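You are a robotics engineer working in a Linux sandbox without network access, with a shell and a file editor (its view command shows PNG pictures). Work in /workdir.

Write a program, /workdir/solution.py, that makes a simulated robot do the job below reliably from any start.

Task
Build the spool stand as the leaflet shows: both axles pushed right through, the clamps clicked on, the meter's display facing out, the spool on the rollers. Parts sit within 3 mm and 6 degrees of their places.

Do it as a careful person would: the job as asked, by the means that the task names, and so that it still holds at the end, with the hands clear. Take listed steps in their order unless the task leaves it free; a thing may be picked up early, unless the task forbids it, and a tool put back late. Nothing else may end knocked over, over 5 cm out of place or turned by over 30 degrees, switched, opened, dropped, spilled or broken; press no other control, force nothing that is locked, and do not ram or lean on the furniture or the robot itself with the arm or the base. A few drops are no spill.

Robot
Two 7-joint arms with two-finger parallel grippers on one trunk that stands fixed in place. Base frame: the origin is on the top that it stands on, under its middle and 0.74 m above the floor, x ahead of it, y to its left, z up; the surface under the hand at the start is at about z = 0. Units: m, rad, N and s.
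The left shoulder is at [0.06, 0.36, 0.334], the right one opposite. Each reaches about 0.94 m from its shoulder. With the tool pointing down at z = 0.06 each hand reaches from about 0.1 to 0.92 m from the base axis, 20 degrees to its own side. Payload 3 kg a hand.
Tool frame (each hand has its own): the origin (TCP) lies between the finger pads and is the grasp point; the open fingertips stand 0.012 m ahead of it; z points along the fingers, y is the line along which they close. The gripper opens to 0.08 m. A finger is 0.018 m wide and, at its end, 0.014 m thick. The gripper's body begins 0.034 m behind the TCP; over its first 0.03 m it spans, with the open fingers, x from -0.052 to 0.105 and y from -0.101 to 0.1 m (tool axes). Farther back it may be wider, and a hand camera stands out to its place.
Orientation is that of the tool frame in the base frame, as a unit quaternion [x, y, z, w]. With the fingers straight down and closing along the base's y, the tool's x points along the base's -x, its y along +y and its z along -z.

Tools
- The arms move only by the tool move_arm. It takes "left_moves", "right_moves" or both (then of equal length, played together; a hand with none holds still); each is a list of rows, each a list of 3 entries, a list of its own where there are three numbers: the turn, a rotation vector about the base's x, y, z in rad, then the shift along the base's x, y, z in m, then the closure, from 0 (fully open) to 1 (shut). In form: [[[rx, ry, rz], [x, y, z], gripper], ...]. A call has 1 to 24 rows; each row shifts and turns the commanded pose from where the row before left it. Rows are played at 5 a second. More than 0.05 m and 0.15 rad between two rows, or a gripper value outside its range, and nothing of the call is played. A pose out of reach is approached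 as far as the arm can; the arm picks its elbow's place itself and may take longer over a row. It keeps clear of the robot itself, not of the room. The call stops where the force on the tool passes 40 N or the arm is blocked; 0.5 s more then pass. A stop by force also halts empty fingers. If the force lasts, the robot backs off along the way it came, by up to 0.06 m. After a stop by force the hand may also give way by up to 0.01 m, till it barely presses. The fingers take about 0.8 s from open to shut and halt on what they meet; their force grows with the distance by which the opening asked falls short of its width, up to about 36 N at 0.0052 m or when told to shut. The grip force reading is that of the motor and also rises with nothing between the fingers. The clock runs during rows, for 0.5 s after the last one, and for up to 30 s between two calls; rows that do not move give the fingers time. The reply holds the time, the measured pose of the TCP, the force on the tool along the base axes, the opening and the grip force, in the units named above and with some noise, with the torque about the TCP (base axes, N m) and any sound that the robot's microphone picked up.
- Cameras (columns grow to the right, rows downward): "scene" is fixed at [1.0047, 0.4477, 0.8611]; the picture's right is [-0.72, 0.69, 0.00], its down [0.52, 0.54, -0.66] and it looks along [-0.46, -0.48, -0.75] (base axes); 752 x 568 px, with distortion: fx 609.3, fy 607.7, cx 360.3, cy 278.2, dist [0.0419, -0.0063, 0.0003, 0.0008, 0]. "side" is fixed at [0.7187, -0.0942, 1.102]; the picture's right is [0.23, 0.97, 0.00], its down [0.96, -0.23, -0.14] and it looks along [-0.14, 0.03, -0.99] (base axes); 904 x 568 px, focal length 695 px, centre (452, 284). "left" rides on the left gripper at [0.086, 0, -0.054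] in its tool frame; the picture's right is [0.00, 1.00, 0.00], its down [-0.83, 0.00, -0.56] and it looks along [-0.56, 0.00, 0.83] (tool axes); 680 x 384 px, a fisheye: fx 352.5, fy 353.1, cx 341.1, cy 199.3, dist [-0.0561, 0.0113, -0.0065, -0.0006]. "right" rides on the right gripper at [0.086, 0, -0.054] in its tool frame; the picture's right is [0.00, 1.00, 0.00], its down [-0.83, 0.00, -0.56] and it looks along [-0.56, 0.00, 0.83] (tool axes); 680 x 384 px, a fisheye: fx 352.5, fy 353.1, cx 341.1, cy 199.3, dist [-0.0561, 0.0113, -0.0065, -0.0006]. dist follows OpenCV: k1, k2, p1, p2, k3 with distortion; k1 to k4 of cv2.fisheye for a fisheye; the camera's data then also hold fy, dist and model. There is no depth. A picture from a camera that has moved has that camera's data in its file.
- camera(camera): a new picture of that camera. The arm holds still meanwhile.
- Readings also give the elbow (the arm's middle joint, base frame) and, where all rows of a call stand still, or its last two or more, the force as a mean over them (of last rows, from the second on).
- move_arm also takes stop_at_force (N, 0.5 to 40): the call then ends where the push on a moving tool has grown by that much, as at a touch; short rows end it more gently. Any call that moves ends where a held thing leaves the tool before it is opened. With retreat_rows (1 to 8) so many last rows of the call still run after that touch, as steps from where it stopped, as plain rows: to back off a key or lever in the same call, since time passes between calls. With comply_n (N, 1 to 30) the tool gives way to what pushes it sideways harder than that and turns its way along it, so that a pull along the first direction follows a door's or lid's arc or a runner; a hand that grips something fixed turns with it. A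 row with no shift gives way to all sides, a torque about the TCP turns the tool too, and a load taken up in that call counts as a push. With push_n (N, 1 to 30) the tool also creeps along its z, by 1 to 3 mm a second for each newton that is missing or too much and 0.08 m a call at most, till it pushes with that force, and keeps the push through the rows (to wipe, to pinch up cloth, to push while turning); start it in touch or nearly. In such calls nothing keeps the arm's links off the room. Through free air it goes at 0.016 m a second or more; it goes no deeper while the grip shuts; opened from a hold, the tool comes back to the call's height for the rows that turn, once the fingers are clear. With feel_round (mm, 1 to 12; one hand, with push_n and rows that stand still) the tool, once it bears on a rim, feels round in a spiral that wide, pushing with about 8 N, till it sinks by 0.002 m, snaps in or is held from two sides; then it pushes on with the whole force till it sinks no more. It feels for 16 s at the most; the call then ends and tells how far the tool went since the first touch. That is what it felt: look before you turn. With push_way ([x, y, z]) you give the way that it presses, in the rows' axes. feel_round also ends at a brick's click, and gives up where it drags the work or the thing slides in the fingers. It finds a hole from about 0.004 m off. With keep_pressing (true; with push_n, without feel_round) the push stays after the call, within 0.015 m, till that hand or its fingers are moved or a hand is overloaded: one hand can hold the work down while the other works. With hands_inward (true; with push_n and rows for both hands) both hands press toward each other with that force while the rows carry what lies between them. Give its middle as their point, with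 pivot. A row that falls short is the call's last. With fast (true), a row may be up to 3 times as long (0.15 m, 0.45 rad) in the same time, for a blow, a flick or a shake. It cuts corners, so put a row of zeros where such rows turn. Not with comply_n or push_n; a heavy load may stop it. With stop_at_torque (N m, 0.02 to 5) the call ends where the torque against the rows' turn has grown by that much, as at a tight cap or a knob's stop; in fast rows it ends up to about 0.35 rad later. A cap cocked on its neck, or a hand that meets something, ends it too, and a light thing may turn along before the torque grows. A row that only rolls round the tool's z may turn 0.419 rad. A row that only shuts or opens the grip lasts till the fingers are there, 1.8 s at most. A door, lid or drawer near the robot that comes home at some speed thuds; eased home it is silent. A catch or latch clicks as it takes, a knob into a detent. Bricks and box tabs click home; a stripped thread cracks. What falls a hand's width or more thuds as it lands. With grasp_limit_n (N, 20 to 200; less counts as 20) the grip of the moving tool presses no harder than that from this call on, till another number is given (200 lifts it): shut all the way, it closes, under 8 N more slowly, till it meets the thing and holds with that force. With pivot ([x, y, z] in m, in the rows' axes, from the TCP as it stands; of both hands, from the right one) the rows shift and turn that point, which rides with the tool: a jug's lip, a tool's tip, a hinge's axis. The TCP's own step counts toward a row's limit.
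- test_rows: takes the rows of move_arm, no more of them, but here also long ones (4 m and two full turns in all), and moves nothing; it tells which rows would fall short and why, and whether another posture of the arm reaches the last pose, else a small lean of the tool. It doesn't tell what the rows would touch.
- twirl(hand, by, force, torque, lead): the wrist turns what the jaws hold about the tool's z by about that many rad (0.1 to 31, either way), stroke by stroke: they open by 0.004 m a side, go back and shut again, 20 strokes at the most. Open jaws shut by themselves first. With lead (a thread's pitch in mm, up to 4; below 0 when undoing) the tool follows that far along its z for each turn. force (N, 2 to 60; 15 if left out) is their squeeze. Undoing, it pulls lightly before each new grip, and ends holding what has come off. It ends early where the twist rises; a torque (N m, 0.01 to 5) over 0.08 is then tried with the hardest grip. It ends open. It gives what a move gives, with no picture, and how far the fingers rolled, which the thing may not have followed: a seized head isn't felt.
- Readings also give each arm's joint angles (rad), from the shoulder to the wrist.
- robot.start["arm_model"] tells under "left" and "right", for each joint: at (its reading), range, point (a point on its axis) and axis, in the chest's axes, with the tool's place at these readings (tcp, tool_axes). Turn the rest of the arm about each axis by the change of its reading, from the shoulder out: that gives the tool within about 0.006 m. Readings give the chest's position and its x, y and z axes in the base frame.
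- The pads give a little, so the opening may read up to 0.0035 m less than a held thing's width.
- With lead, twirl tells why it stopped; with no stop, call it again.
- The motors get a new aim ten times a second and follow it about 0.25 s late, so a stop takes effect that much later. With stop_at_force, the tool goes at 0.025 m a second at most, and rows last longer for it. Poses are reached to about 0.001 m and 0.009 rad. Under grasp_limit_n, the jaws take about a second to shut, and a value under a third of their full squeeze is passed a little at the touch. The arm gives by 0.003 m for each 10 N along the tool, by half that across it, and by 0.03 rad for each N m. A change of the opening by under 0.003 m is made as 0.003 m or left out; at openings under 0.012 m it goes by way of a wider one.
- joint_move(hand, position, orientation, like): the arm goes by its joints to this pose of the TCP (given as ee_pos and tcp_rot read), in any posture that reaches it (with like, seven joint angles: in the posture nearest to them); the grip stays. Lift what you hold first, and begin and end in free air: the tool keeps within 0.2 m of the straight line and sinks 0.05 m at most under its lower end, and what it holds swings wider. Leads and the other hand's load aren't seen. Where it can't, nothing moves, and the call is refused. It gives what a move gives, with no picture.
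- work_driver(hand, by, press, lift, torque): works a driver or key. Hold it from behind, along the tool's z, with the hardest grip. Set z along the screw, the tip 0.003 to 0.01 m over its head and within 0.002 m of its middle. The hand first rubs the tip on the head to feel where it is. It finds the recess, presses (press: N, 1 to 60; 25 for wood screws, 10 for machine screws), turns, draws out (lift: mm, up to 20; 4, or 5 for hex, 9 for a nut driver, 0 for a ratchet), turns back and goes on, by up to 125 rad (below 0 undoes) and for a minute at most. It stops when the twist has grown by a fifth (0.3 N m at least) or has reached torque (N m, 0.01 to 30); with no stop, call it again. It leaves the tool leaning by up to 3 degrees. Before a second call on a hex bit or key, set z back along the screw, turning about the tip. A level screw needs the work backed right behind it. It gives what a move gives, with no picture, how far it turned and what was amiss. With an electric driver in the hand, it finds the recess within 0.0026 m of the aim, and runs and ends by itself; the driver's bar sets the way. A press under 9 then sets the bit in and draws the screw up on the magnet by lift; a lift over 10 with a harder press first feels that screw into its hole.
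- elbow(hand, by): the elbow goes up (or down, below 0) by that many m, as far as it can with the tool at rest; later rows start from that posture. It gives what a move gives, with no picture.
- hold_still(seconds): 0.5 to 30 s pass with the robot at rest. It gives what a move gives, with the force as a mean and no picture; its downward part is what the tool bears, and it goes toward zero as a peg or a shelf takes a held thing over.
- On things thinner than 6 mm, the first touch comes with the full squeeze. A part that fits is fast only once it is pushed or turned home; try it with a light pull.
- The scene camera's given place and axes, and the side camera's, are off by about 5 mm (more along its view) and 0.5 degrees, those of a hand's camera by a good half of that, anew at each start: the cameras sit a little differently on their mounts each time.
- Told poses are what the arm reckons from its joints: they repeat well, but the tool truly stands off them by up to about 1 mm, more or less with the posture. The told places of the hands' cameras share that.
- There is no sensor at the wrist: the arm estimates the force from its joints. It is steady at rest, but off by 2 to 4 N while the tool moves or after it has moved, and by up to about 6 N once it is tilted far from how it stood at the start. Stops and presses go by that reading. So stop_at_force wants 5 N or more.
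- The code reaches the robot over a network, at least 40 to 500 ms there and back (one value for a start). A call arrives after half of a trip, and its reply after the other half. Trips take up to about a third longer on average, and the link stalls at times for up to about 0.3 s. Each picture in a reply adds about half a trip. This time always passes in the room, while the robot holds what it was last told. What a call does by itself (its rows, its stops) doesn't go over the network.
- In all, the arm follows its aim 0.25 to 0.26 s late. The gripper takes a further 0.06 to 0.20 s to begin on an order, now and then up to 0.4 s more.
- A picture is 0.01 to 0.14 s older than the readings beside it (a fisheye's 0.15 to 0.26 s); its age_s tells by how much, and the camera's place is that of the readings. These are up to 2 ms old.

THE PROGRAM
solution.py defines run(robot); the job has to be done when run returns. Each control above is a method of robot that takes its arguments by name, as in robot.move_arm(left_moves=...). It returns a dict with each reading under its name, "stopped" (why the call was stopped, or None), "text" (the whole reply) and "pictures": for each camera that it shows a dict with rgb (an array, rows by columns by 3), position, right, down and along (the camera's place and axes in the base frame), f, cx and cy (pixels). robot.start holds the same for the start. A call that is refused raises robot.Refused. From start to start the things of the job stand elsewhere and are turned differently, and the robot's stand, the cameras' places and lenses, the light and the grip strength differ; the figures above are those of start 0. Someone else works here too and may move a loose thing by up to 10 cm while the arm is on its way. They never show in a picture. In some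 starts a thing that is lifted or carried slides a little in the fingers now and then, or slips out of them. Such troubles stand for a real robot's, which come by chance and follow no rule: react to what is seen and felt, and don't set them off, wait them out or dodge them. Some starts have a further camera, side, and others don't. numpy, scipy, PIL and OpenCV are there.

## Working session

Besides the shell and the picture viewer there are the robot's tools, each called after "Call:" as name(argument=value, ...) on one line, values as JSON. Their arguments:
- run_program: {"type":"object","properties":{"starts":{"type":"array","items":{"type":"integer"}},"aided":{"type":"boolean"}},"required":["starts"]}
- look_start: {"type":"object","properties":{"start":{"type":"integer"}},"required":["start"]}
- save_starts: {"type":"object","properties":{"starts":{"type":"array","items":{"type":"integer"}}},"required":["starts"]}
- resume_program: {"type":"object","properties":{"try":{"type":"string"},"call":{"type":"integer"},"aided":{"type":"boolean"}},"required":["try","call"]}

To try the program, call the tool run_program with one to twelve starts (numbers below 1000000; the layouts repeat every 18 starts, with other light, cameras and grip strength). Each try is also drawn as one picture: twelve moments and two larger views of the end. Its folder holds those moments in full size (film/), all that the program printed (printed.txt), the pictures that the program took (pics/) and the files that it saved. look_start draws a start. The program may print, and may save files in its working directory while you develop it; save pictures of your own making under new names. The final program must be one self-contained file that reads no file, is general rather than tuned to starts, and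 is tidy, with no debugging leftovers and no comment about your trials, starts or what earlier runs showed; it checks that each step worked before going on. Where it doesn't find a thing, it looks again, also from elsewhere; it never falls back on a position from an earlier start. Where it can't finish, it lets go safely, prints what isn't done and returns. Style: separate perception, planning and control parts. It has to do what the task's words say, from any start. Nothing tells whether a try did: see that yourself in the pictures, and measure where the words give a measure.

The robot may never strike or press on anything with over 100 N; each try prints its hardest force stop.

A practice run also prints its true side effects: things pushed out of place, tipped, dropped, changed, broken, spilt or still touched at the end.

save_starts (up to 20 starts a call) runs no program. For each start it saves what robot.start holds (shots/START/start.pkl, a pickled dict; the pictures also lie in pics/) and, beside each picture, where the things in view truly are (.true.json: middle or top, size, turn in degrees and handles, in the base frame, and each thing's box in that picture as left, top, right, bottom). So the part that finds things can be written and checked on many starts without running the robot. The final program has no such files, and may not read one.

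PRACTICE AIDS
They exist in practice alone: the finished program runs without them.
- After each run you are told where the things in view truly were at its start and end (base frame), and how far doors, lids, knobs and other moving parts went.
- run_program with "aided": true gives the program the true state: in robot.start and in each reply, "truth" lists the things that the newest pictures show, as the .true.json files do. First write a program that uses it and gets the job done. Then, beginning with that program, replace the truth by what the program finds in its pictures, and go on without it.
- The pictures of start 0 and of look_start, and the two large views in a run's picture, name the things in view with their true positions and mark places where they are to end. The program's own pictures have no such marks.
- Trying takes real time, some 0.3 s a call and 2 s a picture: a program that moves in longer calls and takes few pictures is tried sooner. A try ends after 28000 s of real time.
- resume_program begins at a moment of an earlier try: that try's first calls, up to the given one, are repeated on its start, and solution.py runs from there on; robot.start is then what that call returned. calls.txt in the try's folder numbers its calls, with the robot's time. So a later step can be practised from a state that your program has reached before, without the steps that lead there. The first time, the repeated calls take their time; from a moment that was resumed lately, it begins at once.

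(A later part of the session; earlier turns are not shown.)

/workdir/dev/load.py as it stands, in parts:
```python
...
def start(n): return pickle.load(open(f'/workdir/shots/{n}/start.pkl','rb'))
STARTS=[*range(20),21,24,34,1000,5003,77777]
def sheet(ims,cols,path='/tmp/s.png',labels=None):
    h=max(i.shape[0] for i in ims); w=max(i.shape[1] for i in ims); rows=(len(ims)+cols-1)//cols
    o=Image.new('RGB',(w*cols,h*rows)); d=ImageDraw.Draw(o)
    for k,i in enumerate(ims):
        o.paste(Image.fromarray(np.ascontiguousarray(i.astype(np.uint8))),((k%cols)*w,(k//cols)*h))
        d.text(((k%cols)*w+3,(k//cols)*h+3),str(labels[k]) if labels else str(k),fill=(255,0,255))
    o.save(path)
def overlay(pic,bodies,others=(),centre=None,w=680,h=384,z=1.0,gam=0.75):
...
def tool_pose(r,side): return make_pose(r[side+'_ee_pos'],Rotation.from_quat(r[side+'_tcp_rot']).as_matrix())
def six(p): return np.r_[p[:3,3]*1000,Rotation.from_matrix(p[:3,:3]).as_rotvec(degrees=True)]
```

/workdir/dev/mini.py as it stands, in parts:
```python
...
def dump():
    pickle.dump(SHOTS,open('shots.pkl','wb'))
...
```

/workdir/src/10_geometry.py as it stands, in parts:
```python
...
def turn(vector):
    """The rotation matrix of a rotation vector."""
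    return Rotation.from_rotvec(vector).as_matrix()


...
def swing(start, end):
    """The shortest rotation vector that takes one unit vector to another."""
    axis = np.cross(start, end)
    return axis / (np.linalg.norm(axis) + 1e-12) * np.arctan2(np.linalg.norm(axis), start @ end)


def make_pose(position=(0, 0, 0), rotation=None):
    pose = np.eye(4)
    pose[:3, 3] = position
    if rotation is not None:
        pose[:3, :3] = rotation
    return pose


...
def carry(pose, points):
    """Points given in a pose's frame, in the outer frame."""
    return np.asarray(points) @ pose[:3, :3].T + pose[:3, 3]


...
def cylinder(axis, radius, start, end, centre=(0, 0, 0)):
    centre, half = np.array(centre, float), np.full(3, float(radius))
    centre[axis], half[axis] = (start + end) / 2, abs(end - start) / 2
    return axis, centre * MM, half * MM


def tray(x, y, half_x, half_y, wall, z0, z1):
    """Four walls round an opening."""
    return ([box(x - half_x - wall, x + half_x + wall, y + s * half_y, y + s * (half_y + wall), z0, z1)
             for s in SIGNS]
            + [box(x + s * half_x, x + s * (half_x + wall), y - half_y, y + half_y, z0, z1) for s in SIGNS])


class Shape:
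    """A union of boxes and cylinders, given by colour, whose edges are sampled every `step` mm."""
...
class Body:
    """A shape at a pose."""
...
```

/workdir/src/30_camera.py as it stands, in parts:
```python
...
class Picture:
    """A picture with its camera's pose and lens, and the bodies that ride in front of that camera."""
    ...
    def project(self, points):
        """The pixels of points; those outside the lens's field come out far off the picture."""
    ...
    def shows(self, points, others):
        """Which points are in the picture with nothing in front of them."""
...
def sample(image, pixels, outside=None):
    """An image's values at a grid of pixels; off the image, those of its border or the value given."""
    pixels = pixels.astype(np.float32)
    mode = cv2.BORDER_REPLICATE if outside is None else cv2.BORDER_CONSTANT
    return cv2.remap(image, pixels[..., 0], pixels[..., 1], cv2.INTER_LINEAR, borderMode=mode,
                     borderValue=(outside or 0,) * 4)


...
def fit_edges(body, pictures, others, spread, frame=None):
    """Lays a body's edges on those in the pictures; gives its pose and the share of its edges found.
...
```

View /tmp/s.png

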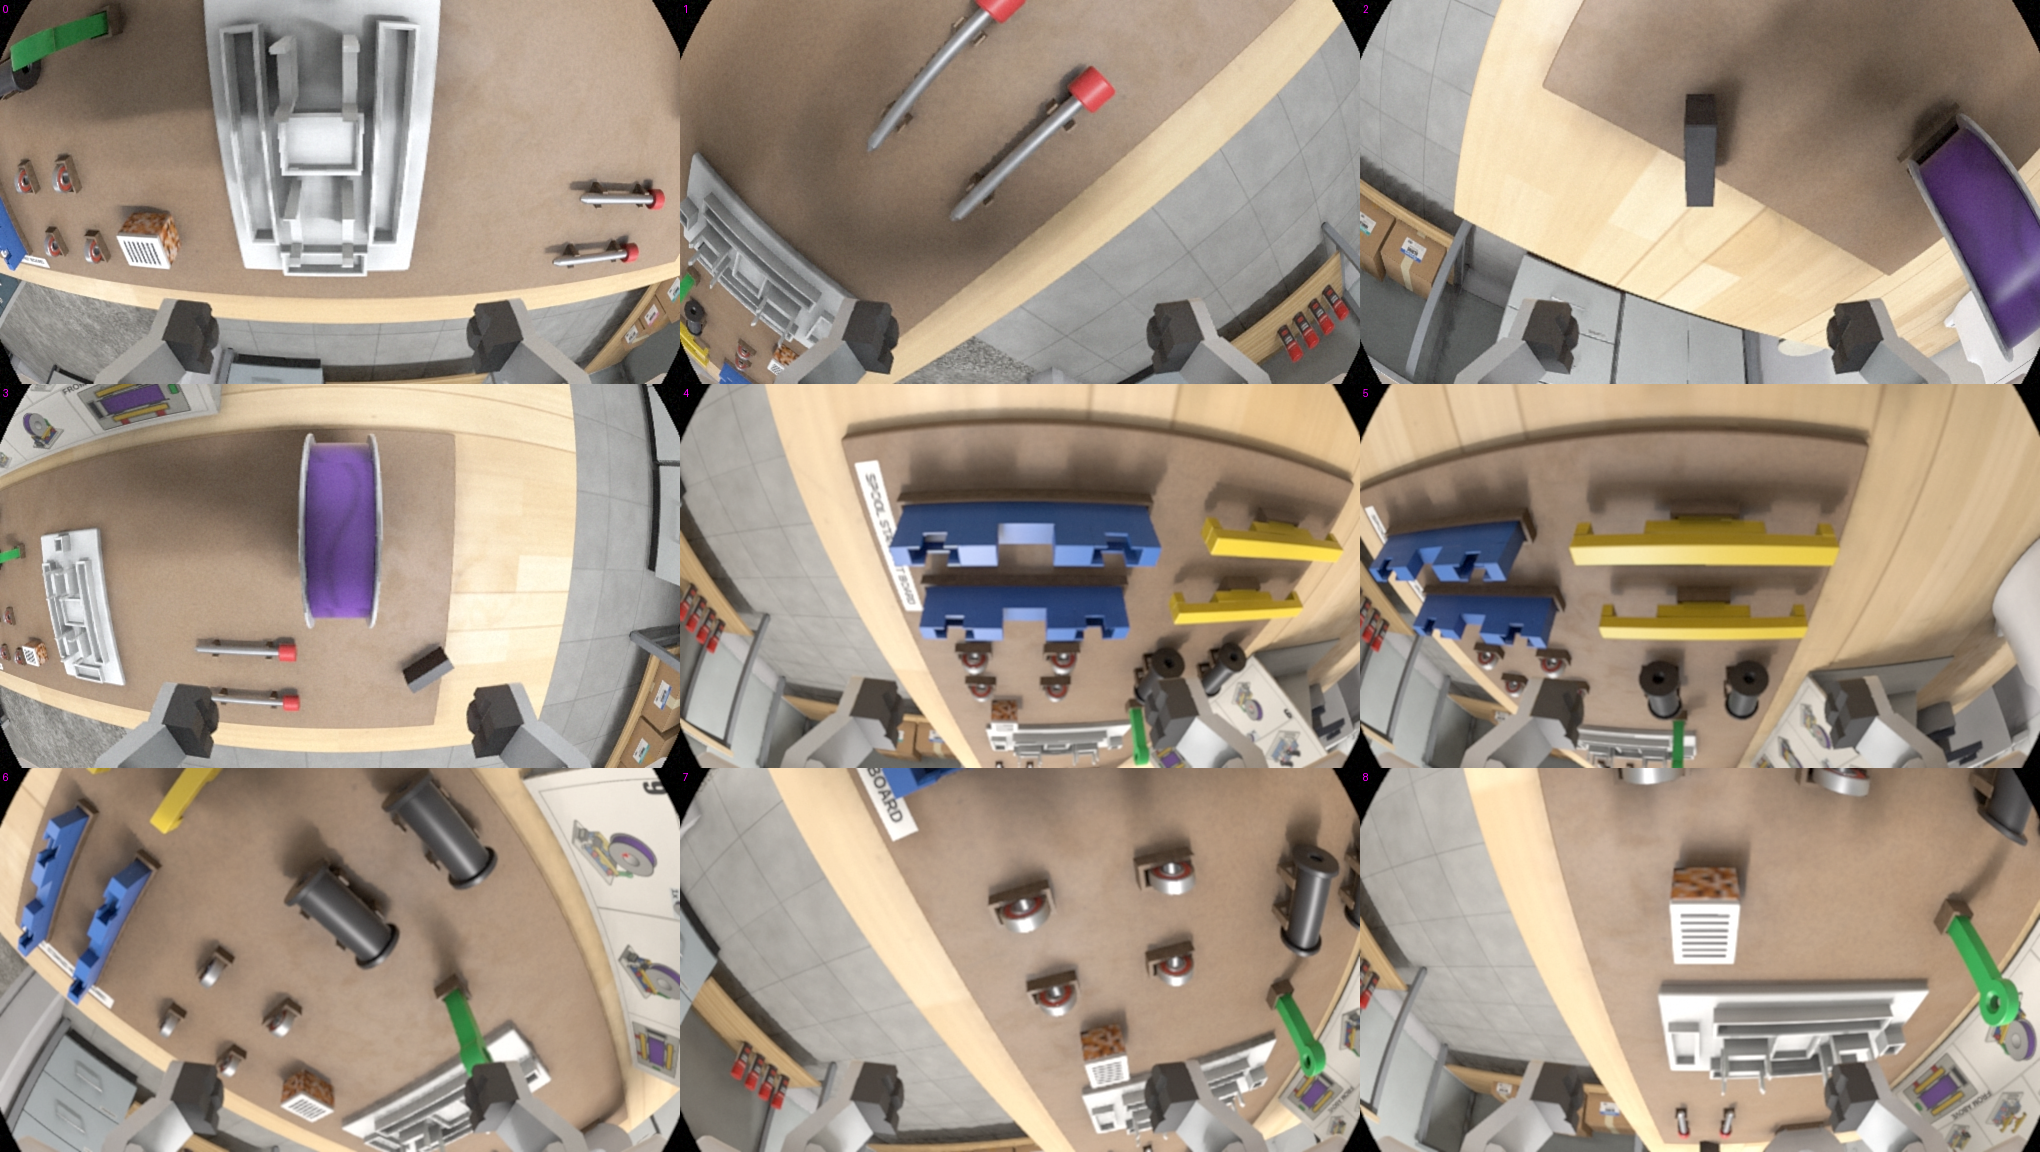

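```bash
cd /workdir && cat > src/20_kit.py <<'E'


# ---------------------------------------------------------------------------------------------
# The kit, the bench and the hand
# ---------------------------------------------------------------------------------------------

@dataclass
class Grip:
    """Where a part may be pinched: a spot (mm), the closing axis, the width there, how far the TCP may
    stay behind the spot, and the room that the open jaws leave on each side."""
    spot: tuple
    axis: np.ndarray
    width: float
    backs: tuple
    room: float = 8.0


@dataclass(eq=False)
class Kind:
    """A kind of part. Its frame is parallel to the base's when it is seated."""
    name: str
    shape: Shape
    colour: str
    rests: list
    alike: list
    grips: list = field(default_factory=list)


def turns(axis, count):
    return [turn(axis * 2 * np.pi * k / count) for k in range(count)]


def both_ends(rotations):
    return [rotation @ flip for rotation in rotations for flip in turns(Z, 2)]


def cheek_solids():
    solids = [box(-60, 60, -6, 6, 0, 20), box(-12.7, 12.7, -6, 6, 20, 23)]
    for s in SIGNS:
        solids += [box(s * 12.7, s * 28.4, -6, 6, 20, 37), box(s * 51.6, s * 60, -6, 6, 20, 37),
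                   box(s * 28.4, s * 51.6, -4.4, 4.4, 20, 23)]
        for side in SIGNS:
            solids += [box(s * x0, s * x1, side * 4.4, side * 6, 20, top)
                       for x0, x1, top in ((28.4, 34.5, 37), (34.5, 45.5, 28), (45.5, 51.6, 37))]
    return solids


def base_solids():
    solids = [box(-98, 98, -58, 58, 0, 8), *tray(0, 0, 15.3, 19.3, 2, 8, 17.5),
              *tray(83, 0, 8.15, 25, 2.2, 8, 18.5), *tray(-85, 0, 7.05, 7.05, 2.2, 8, 26.6)]
    for side in SIGNS:
        solids += tray(0, side * 36, 61.2, 7.2, 2, 8, 22.8)
        for x in (-40, 40):
            solids += [box(x + x0, x + x1, side * 11, side * 17, 8, top)
                       for x0, x1, top in ((-15.7, -12.65, 47), (-12.65, 12.65, 31.4), (12.65, 15.7, 47))]
    return solids


BASE = Kind("base", Shape(3.0, grey=base_solids()), "grey", [Z], [np.eye(3)])
CARTRIDGE = Kind(
    "cartridge", Shape(orange=[box(-14, 14, -18, 18, 0, 27.5)], grey=[box(-14, 14, -18, 18, 27.5, 28)]),
    "orange", [Z, X, Y, -Z], turns(Z, 2),
    [Grip((0, 0, 20), Y, 36, (7, 3)), Grip((0, 0, 14), Y, 36, (0, 6)), Grip((0, 0, 14), X, 28, (0, 6)),
     Grip((0, 0, 14), Z, 28, (0, 6))])
CHEEK = Kind(
    "cheek", Shape(blue=cheek_solids()), "blue", [Z, Y, -Z], turns(Z, 2),
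    [*(Grip((x, 0, 29), Y, 12, (8,)) for x in (-40, 40)), *(Grip((x, 0, 12), Y, 12, (0, 8)) for x in (-40, 0, 40)),
     *(Grip((x, 0, 18.5), Z, 37, (0, 7.5)) for x in (-21, 21))])
BEARING = Kind(
    "bearing", Shape(1.2, steel=[cylinder(1, 11, -3.5, 3.5), cylinder(1, 5.8, -3.7, 3.7)],
                     red=[cylinder(1, 8.8, -3.6, 3.6)]),
    "red", [Z, Y], both_ends(turns(Y, 24)),
    [Grip((0, 0, 0), Y, 7, (13,)), *(Grip((0, 0, 0), r @ X, 22, (4, 9.5)) for r in turns(Y, 12)[:6])])
ROLLER = Kind(
    "roller", Shape(dark=[cylinder(1, 12, -26, 26), *(cylinder(1, 16, s * 26, s * 29) for s in SIGNS)]),
    "dark", [Z, Y], both_ends(turns(Y, 24)),
    [Grip((0, 0, 0), r @ X, 24, (5,)) for r in turns(Y, 12)[:6]] + [Grip((0, 0, 0), Y, 58, (0, 8))])
AXLE = Kind(
    "axle", Shape(steel=[cylinder(1, 3.8, -46, 42), cylinder(1, 2.8, -51, -46)], red=[cylinder(1, 9, 42, 58)]),
    "red", [Z, Z - 0.06 * Y], turns(Y, 24),
    [Grip((0, 52.5, 0), r @ X, 18, (3, 5)) for r in turns(Y, 12)[:6]] + [Grip((0, 10, 0), X, 7.6, (3, 7))])
CLAMP = Kind(
    "clamp", Shape(yellow=[box(-60, 60, -6, 6, 20, 28), box(-27, 27, -6, 6, 12, 20), box(-12, 12, -6, 6, 0, 12),
                           *(box(s * 54, s * 60, -6, 6, 12, 20) for s in SIGNS)]),
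    "yellow", [Z, Y, -Z], turns(Z, 2),
    [Grip((0, 0, 22), Y, 12, (4,)), *(Grip((x, 0, 22), Y, 12, (4,)) for x in (-20, 20)),
     Grip((0, 0, 14), Z, 28, (0, 7.5)), *(Grip((x, 0, 24), Z, 8, (0, 7.5)) for x in (-40, 40))])
GUIDE = Kind(
    "guide", Shape(green=[box(-6, 6, -6, 6, 0, 68), cylinder(0, 12, -6, 6, (0, 0, 68))]),
    "green", [Z, X, Y - 0.09 * Z], turns(Z, 2),
    [Grip((0, 0, 68), X, 12, (3,)), Grip((0, 0, 68), Y, 24, (3, 7.5)),
     *(Grip((0, 0, z), axis, 12, (0, 7.5)) for z in (20, 44) for axis in (X, Y))])
METER = Kind(
    "meter", Shape(dark=[box(-7, 7, -24, 24, 0, 32)], display=[box(6, 7.2, -20, 20, 10, 29)]),
    "dark", [Z, X, -X, -Z, Y], [np.eye(3)],
    [Grip((0, 0, 22), X, 14, (4,)), Grip((0, 0, 22), Y, 48, (4,)), Grip((0, 0, 10), Y, 48, (0, 6.5)),
     *(Grip((0, y, 16), Z, 32, (0, 6.5)) for y in (-14, 0, 14)), *(Grip((0, y, 12), X, 14, (0,)) for y in (-14, 14))])
SPOOL = Kind(
    "spool", Shape(3.0, purple=[cylinder(1, 62, -19.5, 19.5)], grey=[cylinder(1, 70, s * 19.5, s * 22) for s in SIGNS]),
    "purple", [Z, Y], both_ends(turns(Y, 24)), [Grip((0, 0, 0), Y, 44, (50,), 12)])

# The leaflet's steps: each part and its place in the base's frame (mm).
STEPS = [
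    (CARTRIDGE, (0, 0, 10)),
    *((CHEEK, (0, y, 10)) for y in (36, -36)),
    *((BEARING, (x, y, 44)) for y in (36, -36) for x in (-40, 40)),
    *((ROLLER, (x, 0, 43.4)) for x in (-40, 40)),
    *((AXLE, (x, 0, 43.4)) for x in (-40, 40)),
    *((CLAMP, (0, y, 35.6)) for y in (36, -36)),
    (GUIDE, (-85, 0, 10)),
    (METER, (83, 0, 10)),
    (SPOOL, (0, 0, 115)),
]

# The kit board, and what stands round it, in the board's frame.
BOARD = Shape(8.0, board=[box(-160, 160, -440, 440, 0, 8)])
BOARD_TOP = 8 * MM
LEAFLET = Body(Shape(10.0, paper=[box(-10, 0, -208, 208, 0, 335)]), make_pose((-0.174, 0, 0), turn(-30 * DEG * Y)))
WALL = Body(Shape(40.0, paper=[box(-700, 90, -760, -605, 0, 1000)]), np.eye(4))


@lru_cache(maxsize=None)
def hand_shape(opening):
    """The gripper with its camera in the tool's frame, with the jaws so many mm apart."""
    fingers = [box(-half, half, s * opening / 2, s * (opening / 2 + out), z0, z1) for s in SIGNS
               for half, out, z0, z1 in ((9, 14.2, -6, 12), (9.5, 20, -15, -6), (10.5, 26.5, -36, -15))]
    return Shape(4.0, hand=[*fingers, box(-24, 24, -101, 101, -44, -34), box(-33, 33, -103, 103, -100, -44),
                            box(-55, -30, -22, 22, -92, -40), box(68, 111, -24, 24, -94, -43),
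                            box(30, 75, -18, 18, -104, -60), cylinder(2, 52, -230, -100)])
E
cat > /tmp/b.py <<'E'
import sys; sys.path.insert(0,'dev')
from load import *
S=pickle.load(open('runs/005_start0/shots.pkl','rb'))
ims=[]
for k,p,idx,z in [(BASE,(500,-10,8),(7,11),2),(AXLE,(594,218.5,21),(15,16),3.5),(METER,(553,408,8),(18,20),4),(SPOOL,(410,320,80),(21,23),1.5),(CHEEK,(550,-405,8),(26,28),2),(CLAMP,(395,-405,8),(31,30),2),(ROLLER,(429,-235,26),(35,37),3.5),(BEARING,(589,-265,19),(41,42),6),(CARTRIDGE,(570,-135,8),(46,47),3),(GUIDE,(420,-135,8),(50,51),2.5)]:
    b=Body(k.shape,make_pose(np.array(p)*MM,turn(Z*35*DEG) if k is METER else None))
    for i in idx:
        pic=Picture(S[i]['pic']); t=time.time()
        q,f=fit_edges(b,[pic],[],[4,4,4,3,3,3]); print(k.name,i,six(q)-six(b.pose),round(f,2),round(time.time()-t,2))
        ims.append(overlay(pic,[Body(k.shape,q)],centre=b.middle,w=480,h=300,z=z))
sheet(ims,4)
E
python /tmp/b.py
```

```text
base 7 [-0.37 -0.45  4.07 -0.37 -0.25 -0.2 ] 0.81 0.2
base 11 [-1.09 -0.94  3.57 -0.59 -0.38 -0.06] 0.69 0.1
axle 15 [ 3.63  0.16 -3.25  1.49  0.    0.58] 0.85 0.05
axle 16 [ 2.33 -0.4  -2.17  3.62  0.    0.69] 0.81 0.04
meter 18 [ 0.17 -1.41  3.84  0.63  3.59 -2.03] 0.72 0.04
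meter 20 [ 0.49 -1.01  4.21 -1.92  3.65 -0.16] 0.85 0.04
spool 21 [ 0.54 -0.95  3.65 -0.55 -0.   -0.21] 0.94 0.09
spool 23 [-0.15 -1.79  3.55  0.28 -0.   -0.41] 0.88 0.05
cheek 26 [-0.82  2.01  0.63  3.36  0.03 -0.2 ] 0.79 0.09
cheek 28 [-0.79  0.54  0.44  2.56 -0.19 -0.29] 0.83 0.05
clamp 31 [-0.53  0.33 -0.83 -1.99 -0.01 -0.28] 0.91 0.06
clamp 30 [ 0.96  0.44 -2.44 -2.32 -1.71 -0.99] 0.93 0.04
roller 35 [ 0.59  0.93 -1.86 -0.44  0.   -0.81] 0.82 0.06
roller 37 [-0.67 -0.14 -1.63  0.59  0.   -0.58] 0.81 0.04
bearing 41 [-0.35  0.75 -0.05  4.54 -0.01  1.15] 0.67 0.05
bearing 42 [-0.52  0.37 -0.06  4.53  0.   -0.46] 0.87 0.04
cartridge 46 [-0.64  1.19 -1.01  0.45  0.36 -0.39] 0.97 0.03
cartridge 47 [-0.19 -0.2   0.04 -0.22 -0.37 -0.09] 1.0 0.02
guide 50 [ 2.17  2.27 -4.35  0.09 -0.34 -0.04] 0.77 0.05
guide 51 [ 0.22 -2.75 -1.17 -3.77 -0.44 -0.67] 0.78 0.03
```

View /tmp/s.png

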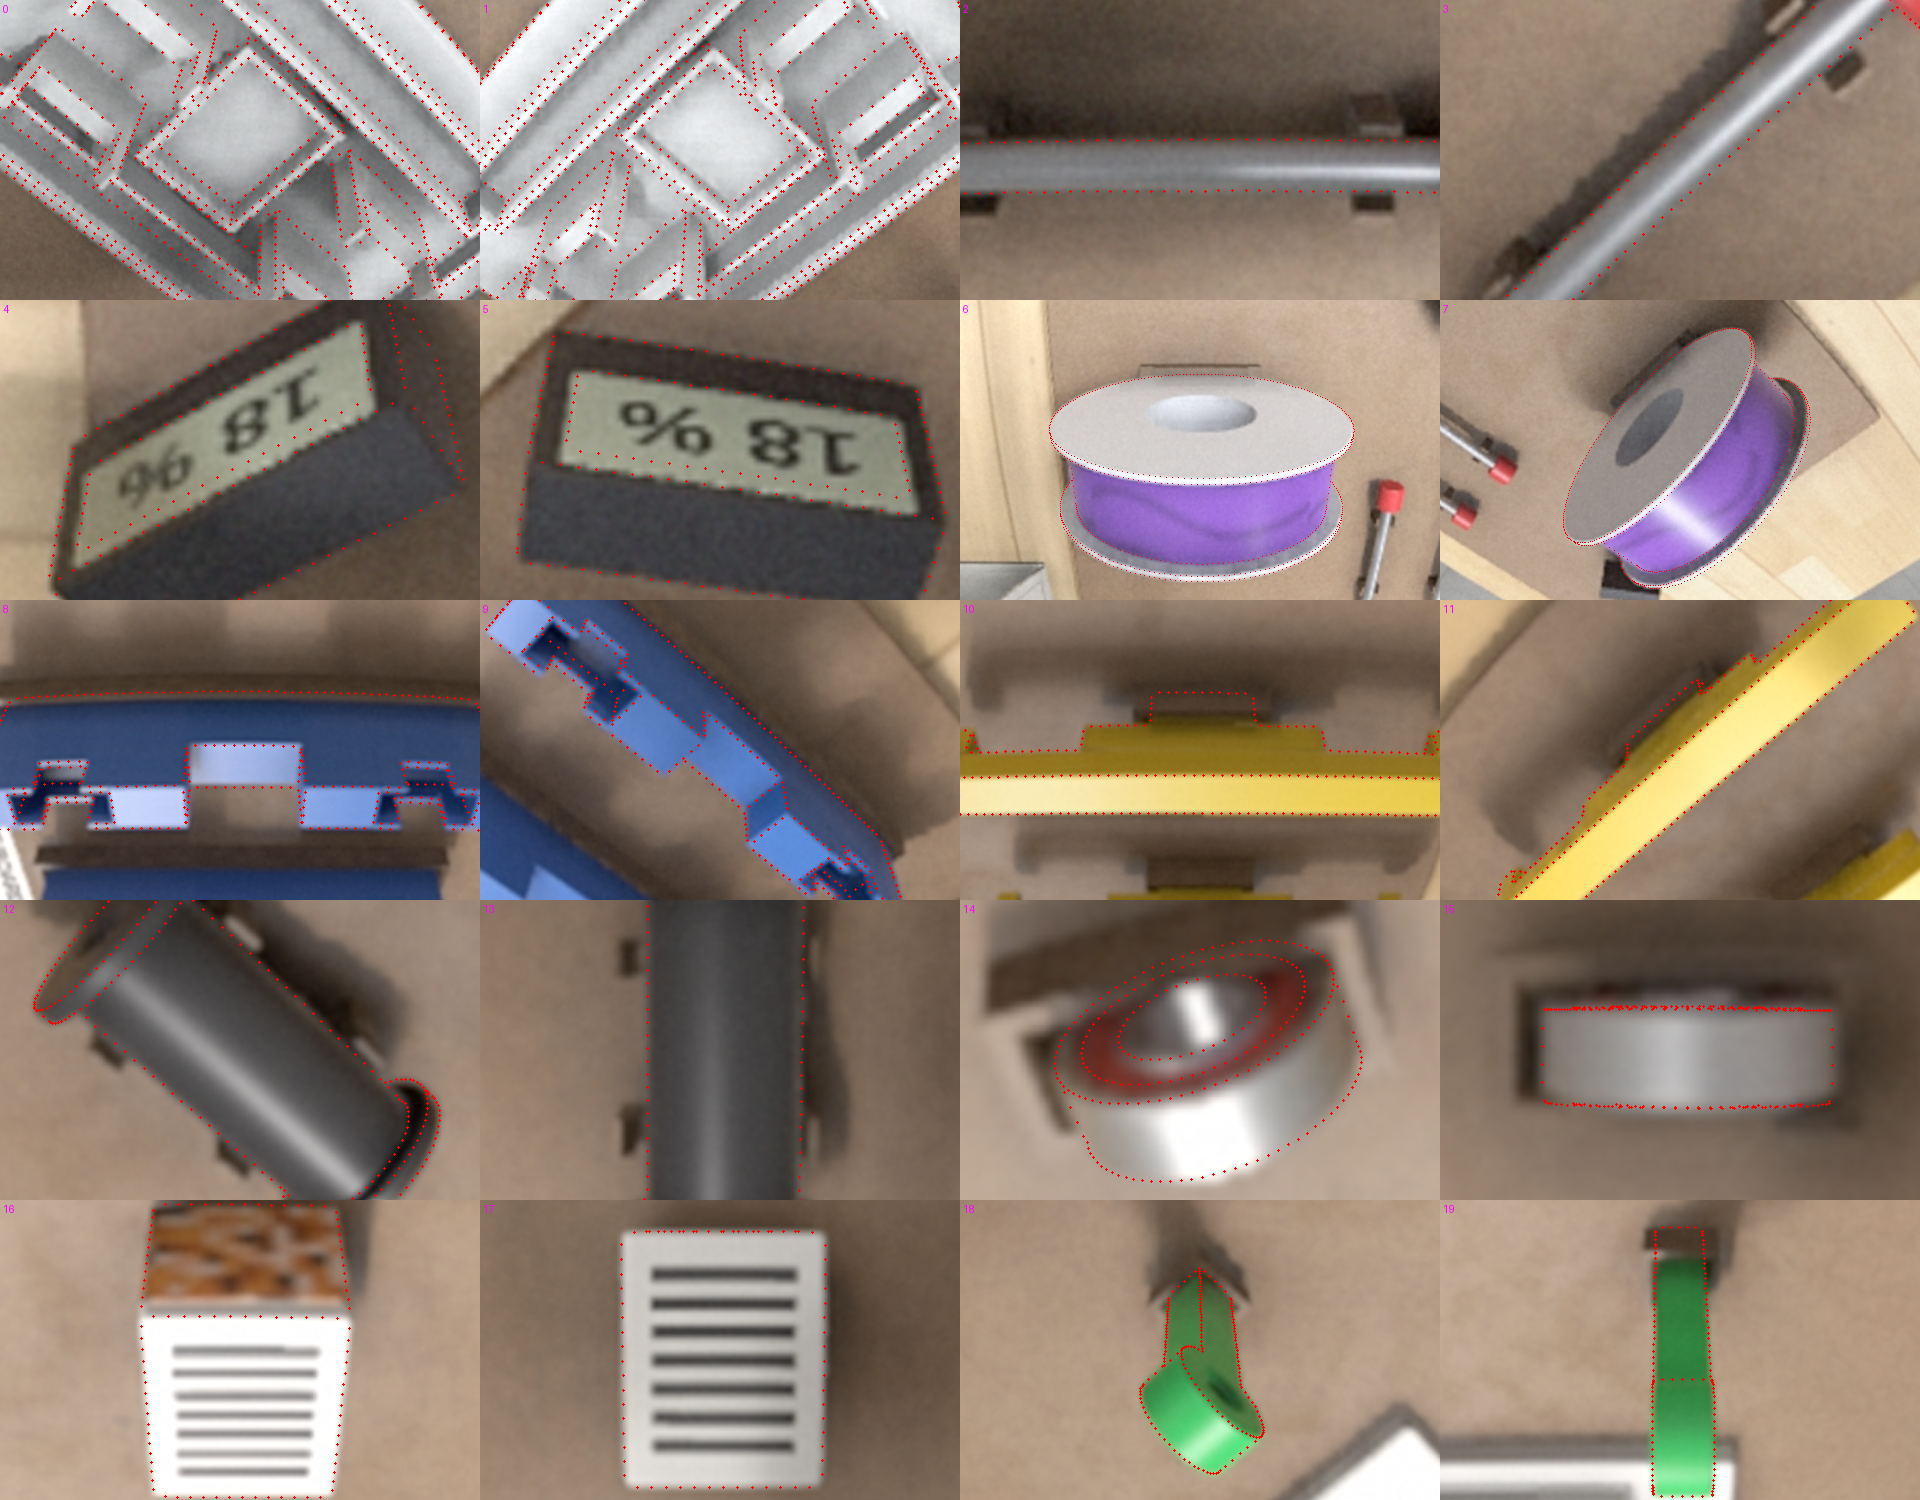

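```bash
cd /workdir && cat > /tmp/m.py <<'E'
import sys; sys.path.insert(0,'/workdir/dev')
from load import *
S=pickle.load(open('runs/005_start0/shots.pkl','rb'))
mount=make_pose(np.array([-0.55,-1.31,4.39])*MM)
pics=[Picture(S[i]['pic'],mount) for i in (18,19,20)]
b=Body(Shape(dark=[box(-7,7,-24,24,0,32)]),make_pose((.553,.408,.008),turn(Z*35*DEG)))
q,f=fit_edges(b,pics,[],[2,2,.3,.1,.1,2]); print(six(q),f)
ims=[]
for p in (pics[0],pics[2]):
    yy,zz=np.meshgrid(np.arange(-28,28,0.1),np.arange(36,-4,-0.1))
    P=carry(q,np.stack([np.full_like(yy,7),yy,zz],-1)*MM)
    im=sample(p.rgb,p.project(P)); im=255*(im/255)**.6
    im[::40,:]=(255,0,0); im[:,::40]=(255,0,0); ims.append(im)
sheet(ims,2)
E
python /tmp/m.py
```

```text
[553.41 407.56   8.29  -0.02   0.05  34.4 ] 0.7084548104956269
```

View /tmp/s.png

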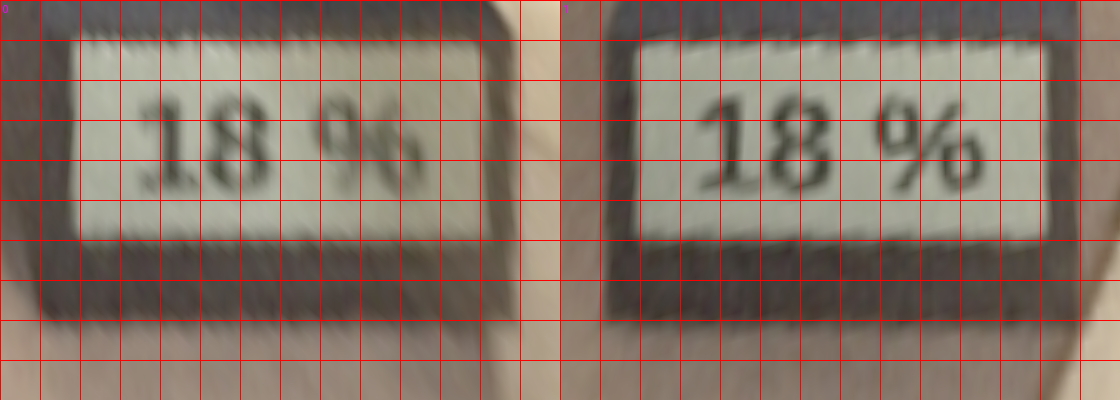

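```bash
cd /workdir && python - <<'E'
import re
p='src/20_kit.py'; s=open(p).read()
s=s.replace("display=[box(6, 7.2, -20, 20, 10, 29)]","display=[box(6, 7.1, -20.3, 20.3, 12, 31.8)]")
s=s.replace("Shape(orange=[box(-14, 14, -18, 18, 0, 27.5)], grey=[box(-14, 14, -18, 18, 27.5, 28)])","Shape(orange=[box(-14, 14, -18, 18, 0, 25.5)], grey=[box(-14, 14, -18, 18, 25.5, 28)])")
open(p,'w').write(s)
E
cat > src/40_search.py <<'E'


# ---------------------------------------------------------------------------------------------
# Perception: finding things by their colours
# ---------------------------------------------------------------------------------------------

def tints(picture):
    """For each pixel the logarithms of red over green, of blue over green, and of green."""
    red, green, blue = np.moveaxis(np.log(picture.rgb + 4), -1, 0)
    return np.stack([red - green, blue - green, green], -1)


def find_board(pictures):
    """The board's pose, as the outline with the darker brown inside and the brighter wood outside."""
    pitch, centre = 4 * MM, np.array([0.45, 0.0, 4 * MM])
    span = np.arange(-200, 201) * pitch
    grid = np.stack([*np.meshgrid(span, span), np.zeros((len(span),) * 2)], -1)
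    contrast = 0
    for picture in pictures:
        red, blue, light = np.moveaxis(sample(tints(picture), picture.project(centre + grid), 0), -1, 0)
        brown = np.float32((red > 0.08) & (red - blue > 0.25))
        around = cv2.GaussianBlur(brown * light, None, 4) / (cv2.GaussianBlur(brown, None, 4) + 1e-3)
        contrast = contrast + brown * np.clip(light - around, -0.12, 0.12)
    best = (-np.inf, None)
    for yaw in np.arange(-90, 90) * DEG:
        outside = (np.abs(grid[80:-80, 80:-80] @ turn(yaw * Z)) - BOARD.high)[..., :2].max(-1)
        outline = np.float32(np.sign(outside) * (np.abs(outside) < 12 * MM))
        _, score, _, (column, row) = cv2.minMaxLoc(cv2.matchTemplate(contrast, outline, cv2.TM_CCORR))
        if score > best[0]:
            best = score, make_pose((centre + grid[row + 120, column + 120]) * (1, 1, 0), turn(yaw * Z))
    return best[1], best[0]
E
cat > /tmp/b.py <<'E'
import sys; sys.path.insert(0,'dev')
from load import *
for n in STARTS:
    s=start(n); t=time.time()
    out=[]
    for names in (['scene'],list(s['pictures'])):
        pics=[Picture(s['pictures'][k]) for k in names]
        p,sc=find_board(pics); out+=[six(p)[[0,1,5]],round(sc)]
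    q,f=fit_edges(Body(BOARD,p),pics,[],[6,6,0.1,.01,.01,1])
    print(n,*out,six(q)[[0,1,5]],round(f,2),round(time.time()-t,1))
E
python /tmp/b.py
```

```text
0 [478. -12.   1.] 153 [482. -12.   1.] 408 [478.3  -17.37   0.31] 0.68 3.1
1 [486. -24.  -1.] 208 [486. -20.  -1.] 499 [480.43 -19.08  -0.19] 0.61 3.1
2 [478. -16.   1.] 143 [478. -12.   1.] 458 [477.97 -13.48   0.15] 0.64 3.1
3 [474.  -4.  -1.] 121 [474. -12.   1.] 470 [472.36 -11.32   0.18] 0.53 3.2
4 [494.   0.  -1.] 219 [482.  -8.  -1.] 375 [476.71  -6.59  -0.26] 0.46 3.2
5 [474. -68.   1.] 172 [478. -60.   1.] 469 [476.98 -58.79  -0.21] 0.65 3.1
6 [470. -12.   1.] 120 [474. -12.   1.] 396 [475.22  -6.46   0.43] 0.54 3.1
7 [486.  -4.  -1.] 206 [486.  -8.  -1.] 533 [486.47  -8.86  -0.22] 0.67 3.2
8 [466. -20.   2.] 107 [478. -16.  -1.] 408 [474.45 -11.23   0.04] 0.66 3.2
9 [482. -12.  -1.] 166 [478. -12.   1.] 414 [477.54 -10.81   0.1 ] 0.65 3.0
10 [486. -12.   1.] 179 [486. -16.  -1.] 398 [482.69 -11.28  -0.34] 0.44 3.1
11 [ 470. -116.    1.] 227 [ 478. -112.    1.] 482 [ 479.2  -113.65   -0.77] 0.52 3.0
12 [478. -16.   1.] 169 [486. -16.   1.] 453 [478.24 -16.51   0.08] 0.64 3.0
13 [482. -12.   1.] 166 [478. -16.   1.] 409 [480.15 -18.5   -0.45] 0.64 3.0
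14 [482. -16.  -1.] 170 [482. -12.   1.] 450 [481.94 -10.12  -0.65] 0.57 3.1
15 [490. -60.  -1.] 226 [486. -60.   1.] 420 [486.6  -61.15   0.14] 0.53 3.2
16 [410. -24.  46.] 167 [414. -28.  46.] 402 [411.77 -25.27  45.22] 0.72 3.0
17 [474. -16.   1.] 195 [478.  -8.   1.] 526 [476.12  -9.62   0.09] 0.64 2.6
18 [478. -32.  -1.] 199 [478.  -8.  -1.] 439 [475.47 -10.34   0.05] 0.67 3.0
19 [482.  -8.   1.] 159 [478. -12.   1.] 443 [477.47 -12.24   0.17] 0.59 3.0
21 [486. -12.   1.] 199 [482.  -8.   1.] 548 [478.51  -7.97   0.19] 0.7 2.8
24 [502. -36.  -1.] 235 [482.  -8.  -1.] 276 [475.04  -6.08  -0.08] 0.48 2.6
34 [410. -28.  46.] 140 [418. -24.  45.] 464 [416.4  -21.59  45.09] 0.57 2.7
1000 [478.  -4.  -1.] 158 [482.  -8.  -1.] 452 [479.43 -11.76   0.13] 0.63 2.8
5003 [486. -24.   1.] 157 [478.  -8.   1.] 435 [479.81  -9.2   -0.06] 0.57 3.0
77777 [482.  -4.  -1.] 150 [482.  -8.  -1.] 469 [478.62 -10.13  -0.01] 0.65 3.2
```

```bash
cd /workdir && python - <<'E'
p='src/40_search.py'; s=open(p).read()
s=s.replace("np.arange(-90, 90) * DEG","np.arange(-90, 90, 2) * DEG")
s=s.replace("    return best[1], best[0]\n","    return fit_edges(Body(BOARD, best[1]), pictures, [], (6, 6, 0.1, 0.01, 0.01, 1))[0]\n")
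s+='''

def paint(picture, body, others, rays=40):
    """Pixels spread evenly over what a picture would show of a body, their colours' names, and the area of each."""
    towards = body.middle - picture.eye
    axes = turn(swing(Z, towards / np.linalg.norm(towards)))
    flat = (body.corners - picture.eye) @ axes
    flat = flat[:, :2] / np.maximum(flat[:, 2:], 10 * MM)
    low, high = flat.min(0), flat.max(0)
    pitch = np.sqrt(np.prod(high - low)) / rays
    across, down = np.meshgrid(*(np.arange(a + pitch / 2, b, pitch) for a, b in zip(low, high)))
    ways = np.column_stack([across.ravel(), down.ravel(), np.ones(across.size)]) @ axes.T
    entries = body.entries(picture.eye, picture.eye + ways)
    hit = np.isfinite(entries.min(1))
    points = picture.eye + ways[hit] * entries[hit].min(1, keepdims=True)
    shown = picture.shows(points, others)
    return points[shown], np.array(body.shape.colours)[entries[hit].argmin(1)[shown]], pitch ** 2 * (towards @ towards)
'''
open(p,'w').write(s)
E
cat >> dev/load.py <<'E'
KIND={'cheek':CHEEK,'bearing':BEARING,'roller':ROLLER,'axle':AXLE,'cartridge':CARTRIDGE,'meter':METER,'guide':GUIDE,'spool':SPOOL,'clamp':CLAMP,'base':BASE}
def truth_things(n):
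    T={}
    for f in glob.glob(f'/workdir/shots/{n}/pics/*.true.json'):
        for t in json.load(open(f))['things']: T[(t['name'],tuple(t['centre']))]=t
    return list(T.values())
E
cat > /tmp/b.py <<'E'
import sys; sys.path.insert(0,'dev')
from load import *
import collections
D=collections.defaultdict(list); boards={}
for n in STARTS:
    s=start(n); pics={k:Picture(v) for k,v in s['pictures'].items()}
    board=boards[n]=find_board(list(pics.values()))
    if n%18==16: continue
    bodies=[]
    for t in truth_things(n):
        k=KIND[t['name'].split()[-1]]
        if k is BASE or (k is METER and t['tilt']): continue
        R=turn(Z*(t['yaw']-90)*DEG) if t['tilt']==0 else np.eye(3)
        bodies.append((k,Body(k.shape,make_pose(np.array(t['centre'])-R@k.shape.middle,R))))
    for cam in ('left','right'):
        p=pics[cam]; p.screens=[Body(Shape(hand=[box(-11,11,s_*40,s_*67,-36,12) for s_ in SIGNS]),tool_pose(s,cam))]
        T=tints(p)
        g=np.stack([*np.meshgrid(np.linspace(-.15,.15,16),np.linspace(-.43,.43,44)),np.full((44,16),.008)],-1).reshape(-1,3)
        g=carry(board,g); g=g[p.shows(g,[b for _,b in bodies])]
        if len(g)<30: continue
        v=sample(T,p.project(g)[None])[0]; ref=np.median(v,0); D['board'].append(v-ref); D['ref'].append(ref[None])
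        g=np.stack([*np.meshgrid(np.r_[-.19,-.18,-.17,.172,.18,.19],np.r_[np.linspace(-.43,-.25,10),np.linspace(.25,.43,10)]),np.full((20,6),0)],-1).reshape(-1,3)
        g=carry(board,g); g=g[p.shows(g,[b for _,b in bodies])]
        if len(g): D['wood'].append(sample(T,p.project(g)[None])[0]-ref)
        for k,b in bodies:
            o=[c for _,c in bodies if c is not b]
            if not p.shows(b.corners,[]).all(): continue
            q,f=fit_edges(b,[p],o,[3,3,.5,.1,.1,1])
            if f<0.5: continue
            pts,lab,a=paint(p,Body(k.shape,q),o,24); keep=pts[:,2]>0.017; pts,lab=pts[keep],lab[keep]
            if not len(pts): continue
            v=sample(T,p.project(pts)[None])[0]-ref
            for c in set(lab):
                if not(k is METER and c=='display'): D[k.name+' '+c].append(v[lab==c])
pickle.dump(boards,open('dev/boards.pkl','wb'))
D={k:np.vstack(v) for k,v in D.items()}; pickle.dump(D,open('/tmp/col.pkl','wb'))
for k,v in D.items(): print(f'{k:18s}',len(v),*[np.percentile(v[:,i],[10,25,50,75,90]) for i in range(3)])
E
python /tmp/b.py
```

```text
board              15433 [-0.17 -0.02  0.    0.02  0.04] [-0.04 -0.02  0.    0.02  0.17] [-0.5  -0.24  0.    0.12  0.3 ]
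ref                48 [0.16 0.18 0.2  0.22 0.24] [-0.28 -0.26 -0.24 -0.2  -0.17] [4.63 4.68 4.82 4.94 5.  ]
wood               2354 [-0.16 -0.1  -0.07 -0.05 -0.03] [-0.06 -0.05 -0.03 -0.01  0.01] [0.39 0.45 0.51 0.59 0.7 ]
cheek blue         15145 [-0.74 -0.67 -0.55 -0.42 -0.3 ] [0.53 0.65 0.73 0.8  0.84] [-1.12 -0.79 -0.52 -0.13  0.06]
bearing steel      49535 [-0.17 -0.13 -0.04  0.07  0.22] [-0.03  0.04  0.13  0.18  0.21] [-0.9  -0.63 -0.27  0.08  0.42]
bearing red        9921 [-0.06  0.03  0.14  0.34  0.47] [-0.07 -0.02  0.06  0.14  0.18] [-1.12 -0.93 -0.71 -0.41 -0.17]
roller dark        7908 [-0.18 -0.16 -0.13 -0.07  0.02] [0.01 0.1  0.17 0.19 0.21] [-1.63 -1.33 -1.03 -0.76 -0.48]
axle steel         4212 [-0.18 -0.15 -0.07 -0.03  0.01] [0.03 0.07 0.12 0.19 0.21] [-0.8  -0.58 -0.31  0.13  0.45]
axle red           1941 [-0.01  0.2   0.56  0.84  0.99] [0.03 0.06 0.15 0.2  0.22] [-1.15 -0.86 -0.52 -0.17  0.02]
cartridge orange   4510 [0.02 0.11 0.19 0.25 0.31] [-0.35 -0.25 -0.15 -0.06  0.04] [-0.82 -0.66 -0.46 -0.23 -0.03]
cartridge grey     10003 [-0.2  -0.19 -0.18 -0.16 -0.13] [0.15 0.17 0.19 0.21 0.23] [0.08 0.25 0.42 0.55 0.64]
meter dark         3572 [-0.17 -0.13 -0.07  0.04  0.09] [-0.06  0.01  0.08  0.18  0.21] [-1.56 -1.23 -0.45 -0.24 -0.04]
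guide green        8643 [-1.51 -1.38 -1.15 -0.83 -0.53] [-0.74 -0.7  -0.58 -0.44 -0.3 ] [-0.5  -0.3  -0.13  0.06  0.21]
clamp yellow       920 [-0.03 -0.02 -0.02 -0.01  0.01] [-1.06 -1.   -0.92 -0.77 -0.66] [0.   0.26 0.33 0.38 0.4 ]
```

```bash
cd /workdir && cat > /tmp/b.py <<'E'
import sys; sys.path.insert(0,'dev')
from load import *
C={'board':((0,0,-.2),(.05,.05,.5),(110,80,50)),'wood':((-.07,-.05,.5),(.05,.07,.3),(220,180,120)),'grey':((-.19,.19,.3),(.05,.05,.45),(230,230,230)),'dark':((-.16,.17,-1.2),(.07,.07,.45),(0,0,0)),
'blue':((-.6,.73,-.5),(.17,.15,.7),(0,60,255)),'purple':((.35,.95,-.6),(.2,.2,.7),(160,0,255)),'red':((.7,.17,-.6),(.25,.1,.7),(255,0,0)),'orange':((.3,-.25,-.4),(.14,.2,.5),(255,130,0)),
'green':((-1.2,-.6,-.1),(.35,.2,.6),(0,200,0)),'yellow':((-.02,-.92,.2),(.08,.2,.6),(255,255,0)),'display':((-.25,0,.1),(.05,.06,.4),(0,255,255))}
boards=pickle.load(open('dev/boards.pkl','rb'))
def cls(d,board):
    p=Picture(d); p.rgb=cv2.GaussianBlur(p.rgb,None,0.7); T=tints(p)
    g=carry(board,np.stack([*np.meshgrid(np.linspace(-.15,.15,16),np.linspace(-.43,.43,44)),np.full((44,16),.008)],-1).reshape(-1,3)); g=g[p.shows(g,[])]
    v=sample(T,p.project(g)[None])[0]; v=v[(v[:,0]>.08)&(v[:,0]-v[:,1]>.25)]; ref=np.median(v,0); T=T-ref
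    L=np.stack([-0.5*(((T-m)/s)**2).sum(-1)-np.log(np.prod(s)) for m,s,_ in C.values()],-1)
    P=np.exp(L-L.max(-1,keepdims=True)); P/=P.sum(-1,keepdims=True)
    return P@np.array([c for _,_,c in C.values()])
S=pickle.load(open('runs/005_start0/shots.pkl','rb'))
ims=[cls(S[i]['pic'],boards[0]) for i in (3,18,22,31,41)]
for n,c in ((1,'right'),(3,'left'),(5,'right'),(8,'right'),(10,'right'),(12,'left')): ims.append(cls(start(n)['pictures'][c],boards[n]))
ims.append(cls(start(3)['pictures']['scene'],boards[3])[100:484,40:720])
sheet(ims,3)
E
python /tmp/b.py
```

```text
(no output)
```

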